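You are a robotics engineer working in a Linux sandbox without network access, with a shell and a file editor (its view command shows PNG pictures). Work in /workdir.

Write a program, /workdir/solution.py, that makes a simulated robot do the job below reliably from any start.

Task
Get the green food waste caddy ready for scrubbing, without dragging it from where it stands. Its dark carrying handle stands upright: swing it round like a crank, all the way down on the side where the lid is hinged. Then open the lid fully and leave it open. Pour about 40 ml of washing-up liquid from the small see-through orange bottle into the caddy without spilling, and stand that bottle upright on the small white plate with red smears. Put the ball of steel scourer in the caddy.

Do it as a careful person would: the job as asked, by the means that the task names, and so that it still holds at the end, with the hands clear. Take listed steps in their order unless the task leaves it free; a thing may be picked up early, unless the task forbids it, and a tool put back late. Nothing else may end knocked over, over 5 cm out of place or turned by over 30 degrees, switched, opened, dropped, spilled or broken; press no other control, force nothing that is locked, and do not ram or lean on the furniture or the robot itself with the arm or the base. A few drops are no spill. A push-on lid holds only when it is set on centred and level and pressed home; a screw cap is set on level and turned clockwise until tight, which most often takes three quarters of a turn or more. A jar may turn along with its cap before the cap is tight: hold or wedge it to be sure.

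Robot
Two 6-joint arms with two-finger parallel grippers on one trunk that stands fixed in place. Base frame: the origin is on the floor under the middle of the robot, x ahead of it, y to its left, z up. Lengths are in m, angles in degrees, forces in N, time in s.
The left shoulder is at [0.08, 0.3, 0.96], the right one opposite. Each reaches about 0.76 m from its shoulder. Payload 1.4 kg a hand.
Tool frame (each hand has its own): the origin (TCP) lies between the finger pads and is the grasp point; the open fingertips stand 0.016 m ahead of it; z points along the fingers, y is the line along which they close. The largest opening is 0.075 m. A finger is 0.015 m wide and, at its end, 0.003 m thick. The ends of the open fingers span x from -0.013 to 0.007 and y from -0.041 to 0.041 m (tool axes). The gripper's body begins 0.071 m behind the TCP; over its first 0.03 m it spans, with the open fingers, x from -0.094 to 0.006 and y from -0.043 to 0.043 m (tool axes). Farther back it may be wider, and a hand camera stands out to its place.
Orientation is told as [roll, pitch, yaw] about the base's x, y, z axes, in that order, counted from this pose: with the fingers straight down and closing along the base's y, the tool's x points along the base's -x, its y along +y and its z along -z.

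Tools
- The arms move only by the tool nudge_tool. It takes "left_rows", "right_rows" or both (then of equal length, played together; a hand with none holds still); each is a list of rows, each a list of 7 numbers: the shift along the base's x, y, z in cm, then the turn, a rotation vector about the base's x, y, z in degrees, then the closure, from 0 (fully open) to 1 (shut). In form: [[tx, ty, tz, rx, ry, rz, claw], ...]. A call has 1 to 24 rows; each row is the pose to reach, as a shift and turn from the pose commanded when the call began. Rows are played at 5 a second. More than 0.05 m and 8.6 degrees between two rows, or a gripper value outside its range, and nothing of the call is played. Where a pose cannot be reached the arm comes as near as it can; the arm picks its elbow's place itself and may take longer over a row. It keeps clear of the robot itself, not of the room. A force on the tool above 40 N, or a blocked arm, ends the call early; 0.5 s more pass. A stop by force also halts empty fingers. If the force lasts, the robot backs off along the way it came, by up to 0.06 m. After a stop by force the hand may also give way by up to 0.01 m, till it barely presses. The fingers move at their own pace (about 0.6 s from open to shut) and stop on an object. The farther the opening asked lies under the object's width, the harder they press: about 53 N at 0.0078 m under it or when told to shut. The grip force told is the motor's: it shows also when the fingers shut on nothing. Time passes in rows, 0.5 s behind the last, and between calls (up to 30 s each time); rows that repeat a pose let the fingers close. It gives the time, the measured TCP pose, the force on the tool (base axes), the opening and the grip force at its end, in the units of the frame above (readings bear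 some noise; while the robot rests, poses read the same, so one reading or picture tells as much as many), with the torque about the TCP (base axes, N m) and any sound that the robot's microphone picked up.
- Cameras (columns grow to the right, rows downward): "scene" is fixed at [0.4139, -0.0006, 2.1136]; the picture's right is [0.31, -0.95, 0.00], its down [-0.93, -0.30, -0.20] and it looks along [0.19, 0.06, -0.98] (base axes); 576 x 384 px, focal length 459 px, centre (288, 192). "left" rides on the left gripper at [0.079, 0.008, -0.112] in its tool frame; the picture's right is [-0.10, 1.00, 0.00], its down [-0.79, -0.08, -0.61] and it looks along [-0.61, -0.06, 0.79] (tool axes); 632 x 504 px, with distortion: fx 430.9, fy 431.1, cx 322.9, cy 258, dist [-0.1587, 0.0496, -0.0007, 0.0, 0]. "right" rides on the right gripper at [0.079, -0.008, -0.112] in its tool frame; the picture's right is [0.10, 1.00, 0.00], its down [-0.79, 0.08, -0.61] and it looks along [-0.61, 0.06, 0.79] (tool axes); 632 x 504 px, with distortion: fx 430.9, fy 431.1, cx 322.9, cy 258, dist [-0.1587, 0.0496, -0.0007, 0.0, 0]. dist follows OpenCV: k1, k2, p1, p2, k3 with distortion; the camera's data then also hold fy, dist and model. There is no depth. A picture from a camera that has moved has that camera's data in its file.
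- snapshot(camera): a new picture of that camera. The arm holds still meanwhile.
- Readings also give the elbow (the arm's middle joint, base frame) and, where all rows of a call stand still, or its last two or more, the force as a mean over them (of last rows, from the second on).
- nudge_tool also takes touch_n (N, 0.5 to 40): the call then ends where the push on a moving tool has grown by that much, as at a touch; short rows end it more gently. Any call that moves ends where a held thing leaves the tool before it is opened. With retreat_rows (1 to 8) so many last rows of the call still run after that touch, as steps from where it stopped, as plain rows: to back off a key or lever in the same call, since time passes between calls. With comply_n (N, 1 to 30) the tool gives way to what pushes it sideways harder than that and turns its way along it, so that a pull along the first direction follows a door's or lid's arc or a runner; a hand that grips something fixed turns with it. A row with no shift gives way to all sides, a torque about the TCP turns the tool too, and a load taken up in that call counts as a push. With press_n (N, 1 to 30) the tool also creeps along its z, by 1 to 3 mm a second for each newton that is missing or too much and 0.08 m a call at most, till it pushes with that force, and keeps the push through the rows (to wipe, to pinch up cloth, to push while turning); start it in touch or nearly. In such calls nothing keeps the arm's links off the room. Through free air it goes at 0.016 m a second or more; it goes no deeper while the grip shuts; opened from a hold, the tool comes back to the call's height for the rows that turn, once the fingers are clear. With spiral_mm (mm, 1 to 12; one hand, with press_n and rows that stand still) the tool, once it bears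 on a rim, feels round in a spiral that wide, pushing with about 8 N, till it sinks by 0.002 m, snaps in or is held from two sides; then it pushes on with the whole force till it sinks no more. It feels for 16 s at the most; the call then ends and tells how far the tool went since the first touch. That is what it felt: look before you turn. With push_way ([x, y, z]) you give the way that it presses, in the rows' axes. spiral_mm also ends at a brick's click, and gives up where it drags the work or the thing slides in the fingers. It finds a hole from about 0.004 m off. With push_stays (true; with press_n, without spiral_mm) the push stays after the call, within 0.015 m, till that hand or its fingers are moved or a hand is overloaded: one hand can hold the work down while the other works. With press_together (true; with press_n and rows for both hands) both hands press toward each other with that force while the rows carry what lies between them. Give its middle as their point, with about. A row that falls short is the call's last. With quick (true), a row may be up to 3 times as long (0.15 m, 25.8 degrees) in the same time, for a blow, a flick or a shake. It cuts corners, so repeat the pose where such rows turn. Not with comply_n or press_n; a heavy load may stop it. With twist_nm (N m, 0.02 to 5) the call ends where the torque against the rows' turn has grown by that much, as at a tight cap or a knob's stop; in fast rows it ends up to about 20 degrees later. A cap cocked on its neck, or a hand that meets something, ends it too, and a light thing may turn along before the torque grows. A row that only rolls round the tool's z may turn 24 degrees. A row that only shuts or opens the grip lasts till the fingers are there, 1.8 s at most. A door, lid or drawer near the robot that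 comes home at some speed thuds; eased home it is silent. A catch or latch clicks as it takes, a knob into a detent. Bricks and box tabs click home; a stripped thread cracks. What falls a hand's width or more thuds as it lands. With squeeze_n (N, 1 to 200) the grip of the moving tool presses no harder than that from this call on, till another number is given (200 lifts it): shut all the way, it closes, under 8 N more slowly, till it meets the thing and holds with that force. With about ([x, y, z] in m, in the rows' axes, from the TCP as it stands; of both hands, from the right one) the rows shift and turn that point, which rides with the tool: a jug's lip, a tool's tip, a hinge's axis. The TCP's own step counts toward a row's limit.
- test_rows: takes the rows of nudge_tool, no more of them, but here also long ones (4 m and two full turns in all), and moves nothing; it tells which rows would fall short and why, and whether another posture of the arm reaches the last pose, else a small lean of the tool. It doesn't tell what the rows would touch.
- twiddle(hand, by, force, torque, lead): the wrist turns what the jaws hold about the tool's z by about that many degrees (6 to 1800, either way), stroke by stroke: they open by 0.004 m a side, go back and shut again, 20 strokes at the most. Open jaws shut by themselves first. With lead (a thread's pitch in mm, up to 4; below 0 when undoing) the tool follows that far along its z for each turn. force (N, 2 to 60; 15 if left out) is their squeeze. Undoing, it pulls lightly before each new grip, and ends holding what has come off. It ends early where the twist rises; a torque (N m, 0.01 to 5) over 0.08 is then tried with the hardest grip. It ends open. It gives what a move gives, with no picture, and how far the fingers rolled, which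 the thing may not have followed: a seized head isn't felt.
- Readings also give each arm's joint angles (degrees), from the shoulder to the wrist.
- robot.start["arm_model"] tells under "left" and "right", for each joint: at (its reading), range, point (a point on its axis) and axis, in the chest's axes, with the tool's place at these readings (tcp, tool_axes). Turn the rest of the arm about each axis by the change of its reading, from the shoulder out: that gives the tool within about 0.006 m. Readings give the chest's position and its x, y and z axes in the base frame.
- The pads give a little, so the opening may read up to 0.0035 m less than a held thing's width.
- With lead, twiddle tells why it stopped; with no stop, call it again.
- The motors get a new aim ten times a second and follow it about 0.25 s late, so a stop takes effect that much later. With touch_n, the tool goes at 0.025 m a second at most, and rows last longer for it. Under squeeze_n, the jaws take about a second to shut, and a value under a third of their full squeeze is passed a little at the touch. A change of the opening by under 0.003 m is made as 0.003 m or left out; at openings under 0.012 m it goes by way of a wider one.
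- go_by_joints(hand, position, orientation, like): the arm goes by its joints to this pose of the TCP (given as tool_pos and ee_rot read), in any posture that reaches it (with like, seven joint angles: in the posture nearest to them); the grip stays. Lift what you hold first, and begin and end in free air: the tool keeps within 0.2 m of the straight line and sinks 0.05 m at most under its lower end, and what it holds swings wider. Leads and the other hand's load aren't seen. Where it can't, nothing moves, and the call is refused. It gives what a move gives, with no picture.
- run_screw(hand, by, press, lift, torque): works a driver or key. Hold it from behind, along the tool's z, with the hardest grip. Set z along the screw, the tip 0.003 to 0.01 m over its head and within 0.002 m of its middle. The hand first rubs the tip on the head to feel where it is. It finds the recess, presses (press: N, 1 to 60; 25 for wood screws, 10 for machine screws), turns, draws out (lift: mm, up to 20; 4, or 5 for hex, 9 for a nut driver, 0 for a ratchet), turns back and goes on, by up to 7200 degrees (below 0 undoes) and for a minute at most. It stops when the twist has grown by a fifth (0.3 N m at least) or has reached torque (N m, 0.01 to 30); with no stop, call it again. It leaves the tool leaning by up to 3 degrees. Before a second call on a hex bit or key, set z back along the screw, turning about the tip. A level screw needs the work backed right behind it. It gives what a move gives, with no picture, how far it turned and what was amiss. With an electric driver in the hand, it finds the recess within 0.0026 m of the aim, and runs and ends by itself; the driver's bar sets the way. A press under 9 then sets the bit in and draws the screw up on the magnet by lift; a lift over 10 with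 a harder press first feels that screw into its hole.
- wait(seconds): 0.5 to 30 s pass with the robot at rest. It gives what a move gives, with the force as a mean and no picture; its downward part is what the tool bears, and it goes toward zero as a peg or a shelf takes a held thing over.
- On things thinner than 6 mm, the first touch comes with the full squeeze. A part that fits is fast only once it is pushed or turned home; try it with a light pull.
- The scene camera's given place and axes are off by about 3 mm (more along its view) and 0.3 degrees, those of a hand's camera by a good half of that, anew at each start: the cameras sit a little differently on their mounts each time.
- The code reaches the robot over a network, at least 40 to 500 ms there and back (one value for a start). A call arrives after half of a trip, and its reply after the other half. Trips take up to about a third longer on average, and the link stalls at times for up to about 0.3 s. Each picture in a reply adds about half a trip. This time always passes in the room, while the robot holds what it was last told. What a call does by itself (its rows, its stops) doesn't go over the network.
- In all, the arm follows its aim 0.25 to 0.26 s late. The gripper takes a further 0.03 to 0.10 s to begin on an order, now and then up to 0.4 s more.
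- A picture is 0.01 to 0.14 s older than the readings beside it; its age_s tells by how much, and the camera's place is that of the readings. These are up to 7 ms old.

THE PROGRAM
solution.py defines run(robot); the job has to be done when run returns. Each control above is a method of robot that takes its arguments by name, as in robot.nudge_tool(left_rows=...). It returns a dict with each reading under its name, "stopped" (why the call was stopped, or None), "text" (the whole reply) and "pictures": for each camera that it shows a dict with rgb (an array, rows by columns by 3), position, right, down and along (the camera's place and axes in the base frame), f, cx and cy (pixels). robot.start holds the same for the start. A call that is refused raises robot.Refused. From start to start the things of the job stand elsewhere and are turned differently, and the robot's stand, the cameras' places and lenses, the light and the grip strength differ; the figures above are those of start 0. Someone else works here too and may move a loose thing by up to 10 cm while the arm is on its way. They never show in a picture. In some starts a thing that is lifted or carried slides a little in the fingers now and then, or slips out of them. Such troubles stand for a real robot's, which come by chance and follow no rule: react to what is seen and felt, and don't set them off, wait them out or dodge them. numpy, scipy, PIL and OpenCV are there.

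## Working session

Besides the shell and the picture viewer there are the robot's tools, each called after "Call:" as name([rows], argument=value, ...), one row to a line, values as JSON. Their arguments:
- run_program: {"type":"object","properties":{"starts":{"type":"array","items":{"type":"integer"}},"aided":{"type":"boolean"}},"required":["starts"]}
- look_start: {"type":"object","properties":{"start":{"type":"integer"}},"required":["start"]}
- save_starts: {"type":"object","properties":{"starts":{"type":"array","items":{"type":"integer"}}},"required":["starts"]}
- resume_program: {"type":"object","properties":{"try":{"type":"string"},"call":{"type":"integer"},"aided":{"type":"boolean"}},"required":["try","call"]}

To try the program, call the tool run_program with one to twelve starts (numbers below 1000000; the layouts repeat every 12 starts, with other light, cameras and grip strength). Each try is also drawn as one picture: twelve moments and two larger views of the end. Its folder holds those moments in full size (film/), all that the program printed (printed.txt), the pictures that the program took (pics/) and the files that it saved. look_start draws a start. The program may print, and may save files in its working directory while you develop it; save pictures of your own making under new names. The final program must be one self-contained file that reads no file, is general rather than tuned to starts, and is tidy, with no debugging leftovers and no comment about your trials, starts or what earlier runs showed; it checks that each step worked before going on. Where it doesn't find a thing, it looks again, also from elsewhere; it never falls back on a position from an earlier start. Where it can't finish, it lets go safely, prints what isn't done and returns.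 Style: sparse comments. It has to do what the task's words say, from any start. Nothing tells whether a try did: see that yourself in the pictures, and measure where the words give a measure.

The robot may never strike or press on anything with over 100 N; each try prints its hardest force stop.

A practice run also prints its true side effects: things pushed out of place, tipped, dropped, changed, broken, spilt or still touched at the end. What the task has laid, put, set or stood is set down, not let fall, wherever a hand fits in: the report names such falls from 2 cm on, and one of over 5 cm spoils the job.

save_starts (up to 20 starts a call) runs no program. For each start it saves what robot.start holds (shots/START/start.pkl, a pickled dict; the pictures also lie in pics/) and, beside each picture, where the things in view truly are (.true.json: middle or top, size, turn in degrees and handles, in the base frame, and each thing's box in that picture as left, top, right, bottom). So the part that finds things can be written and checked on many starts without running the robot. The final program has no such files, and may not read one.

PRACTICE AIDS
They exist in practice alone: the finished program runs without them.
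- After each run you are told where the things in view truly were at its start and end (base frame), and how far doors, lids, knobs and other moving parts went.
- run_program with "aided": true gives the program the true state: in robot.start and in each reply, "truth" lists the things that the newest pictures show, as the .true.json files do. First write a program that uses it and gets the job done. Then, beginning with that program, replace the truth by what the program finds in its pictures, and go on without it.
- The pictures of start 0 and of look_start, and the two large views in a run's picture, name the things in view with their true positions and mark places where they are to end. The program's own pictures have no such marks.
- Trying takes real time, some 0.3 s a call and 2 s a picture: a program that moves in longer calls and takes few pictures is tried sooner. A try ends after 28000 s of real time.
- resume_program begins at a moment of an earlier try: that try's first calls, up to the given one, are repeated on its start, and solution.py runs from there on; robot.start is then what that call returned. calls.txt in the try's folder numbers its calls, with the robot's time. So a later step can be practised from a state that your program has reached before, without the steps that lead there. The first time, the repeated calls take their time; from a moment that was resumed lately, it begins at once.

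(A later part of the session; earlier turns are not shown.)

View /workdir/m148.png

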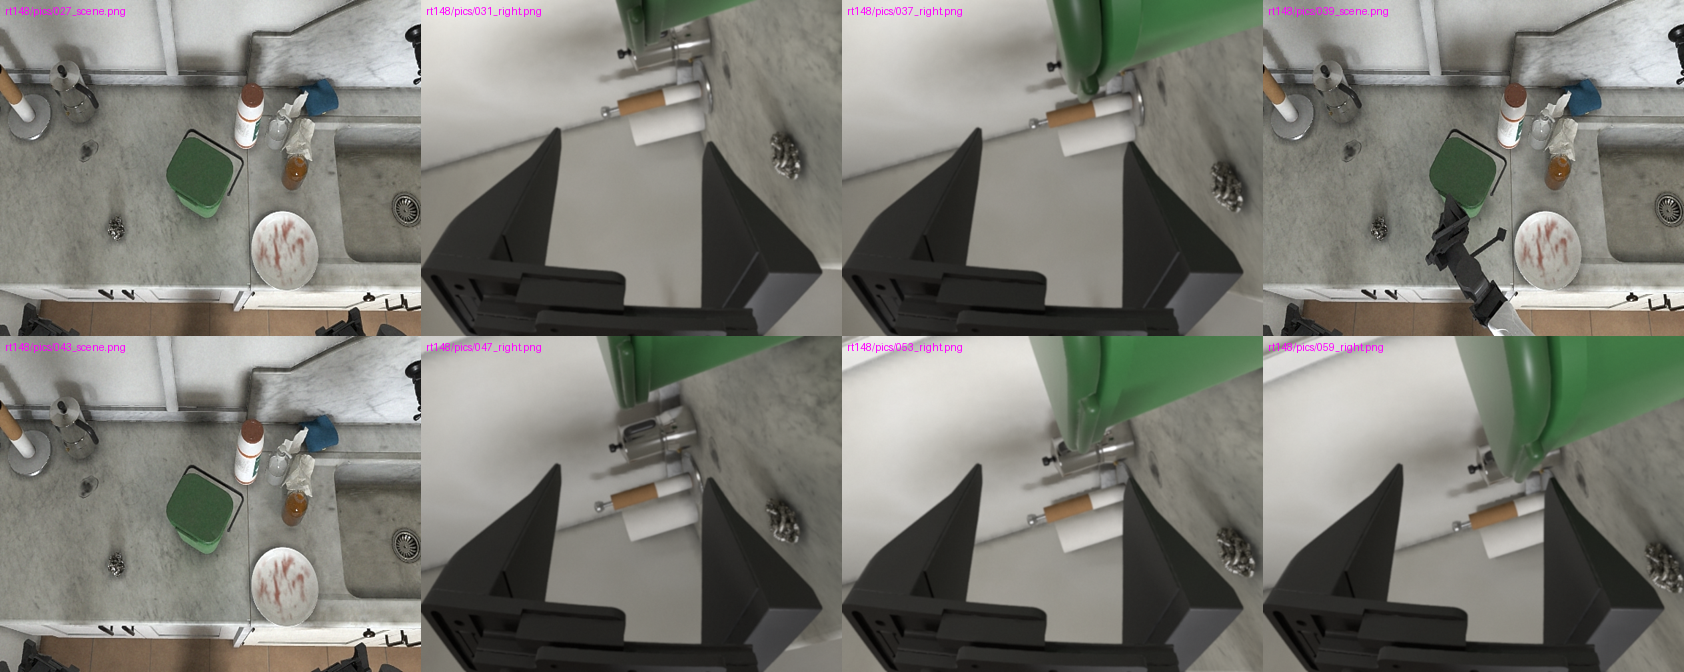

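View /workdir/m151.png

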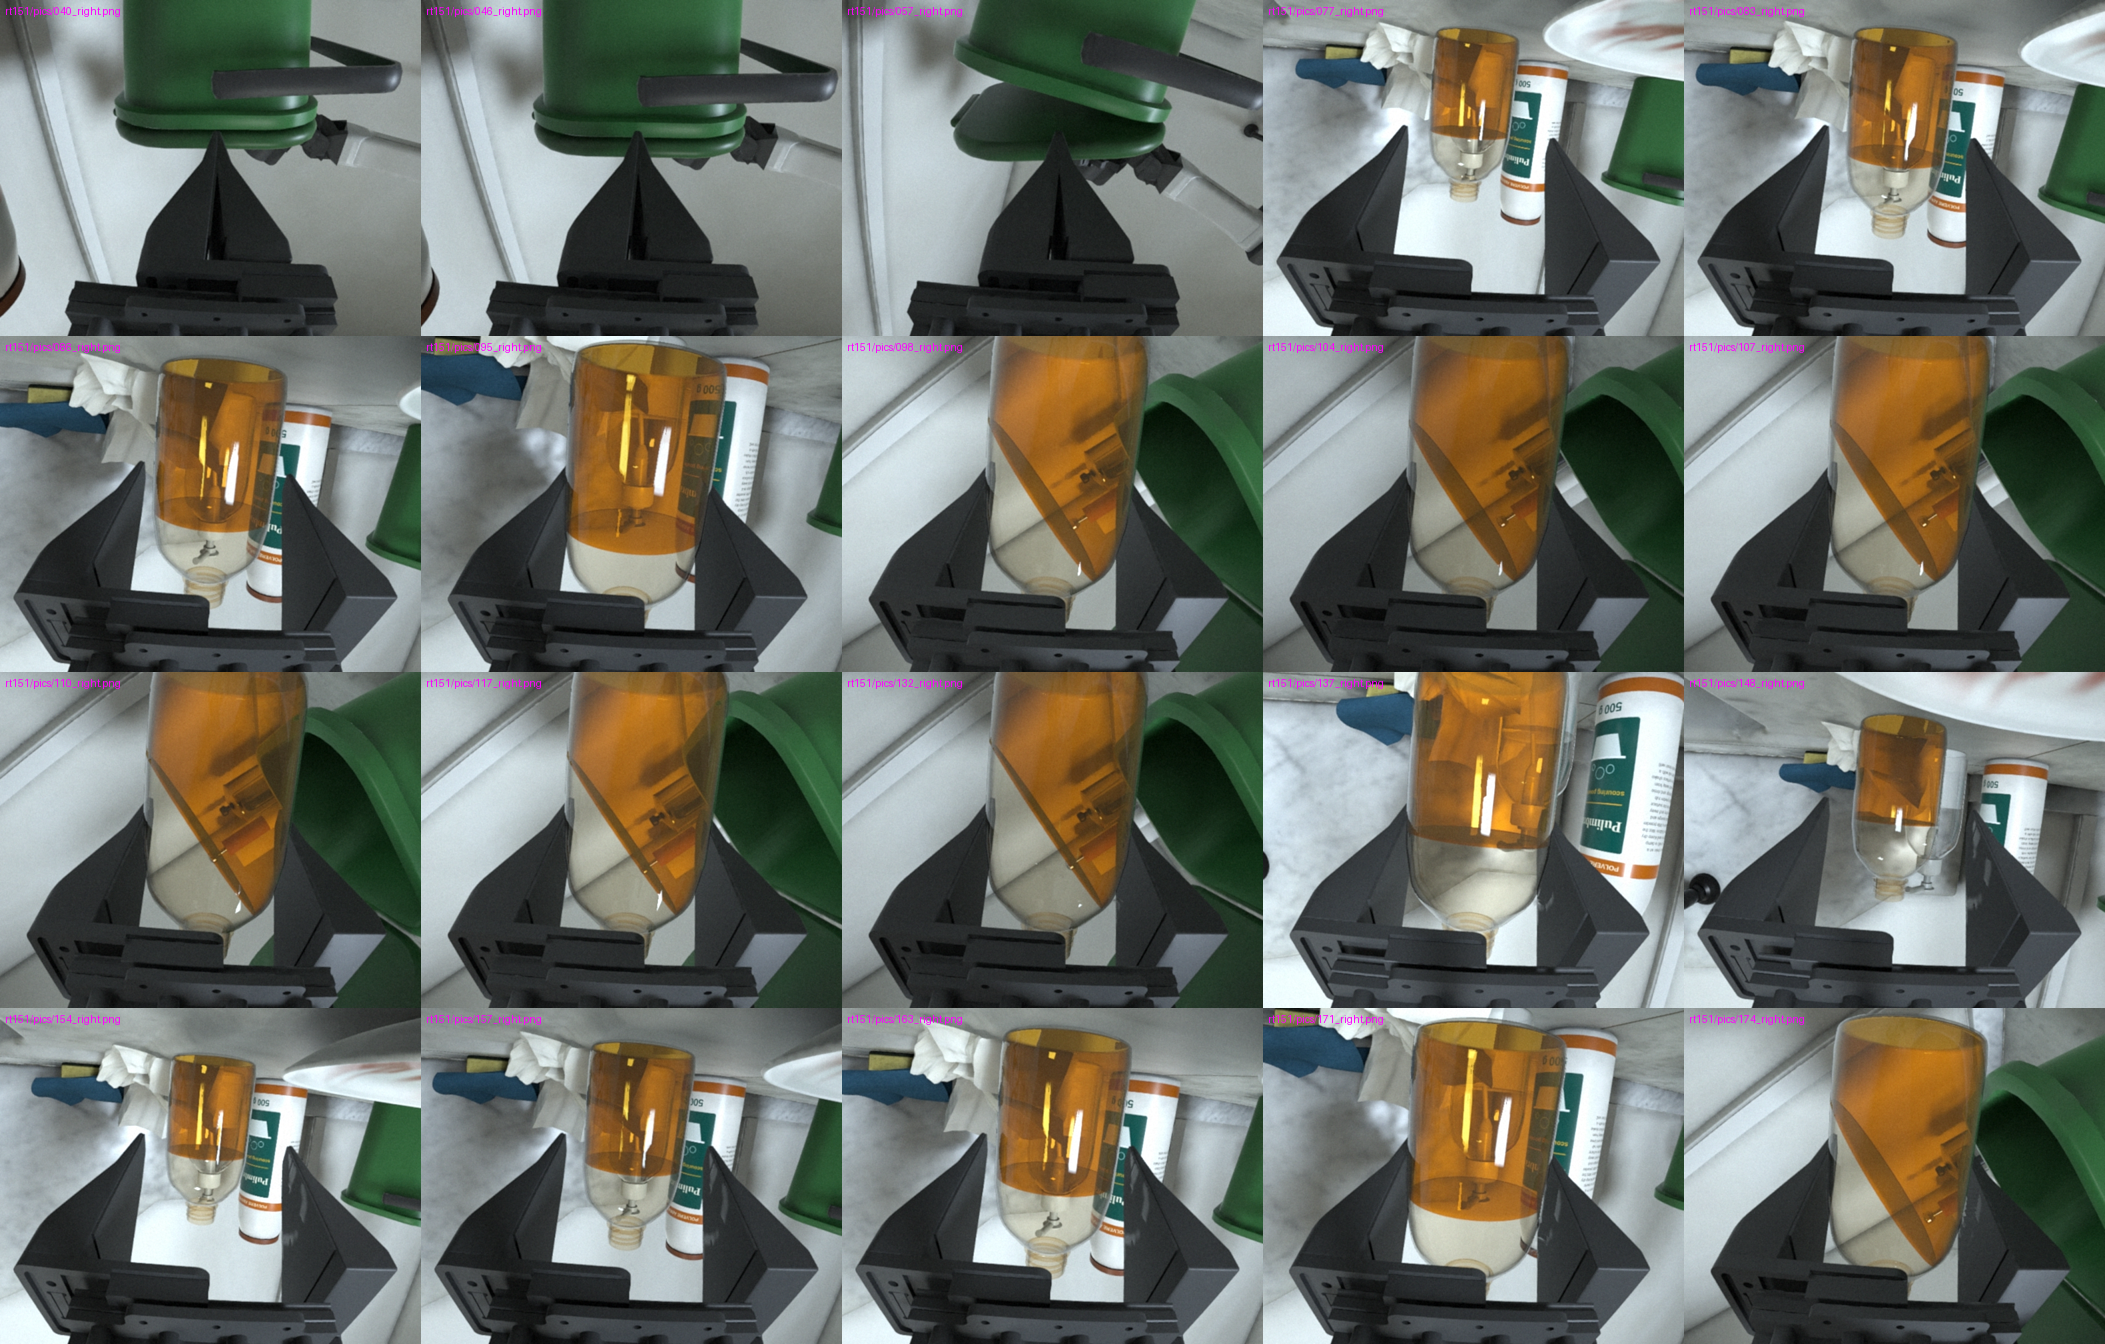

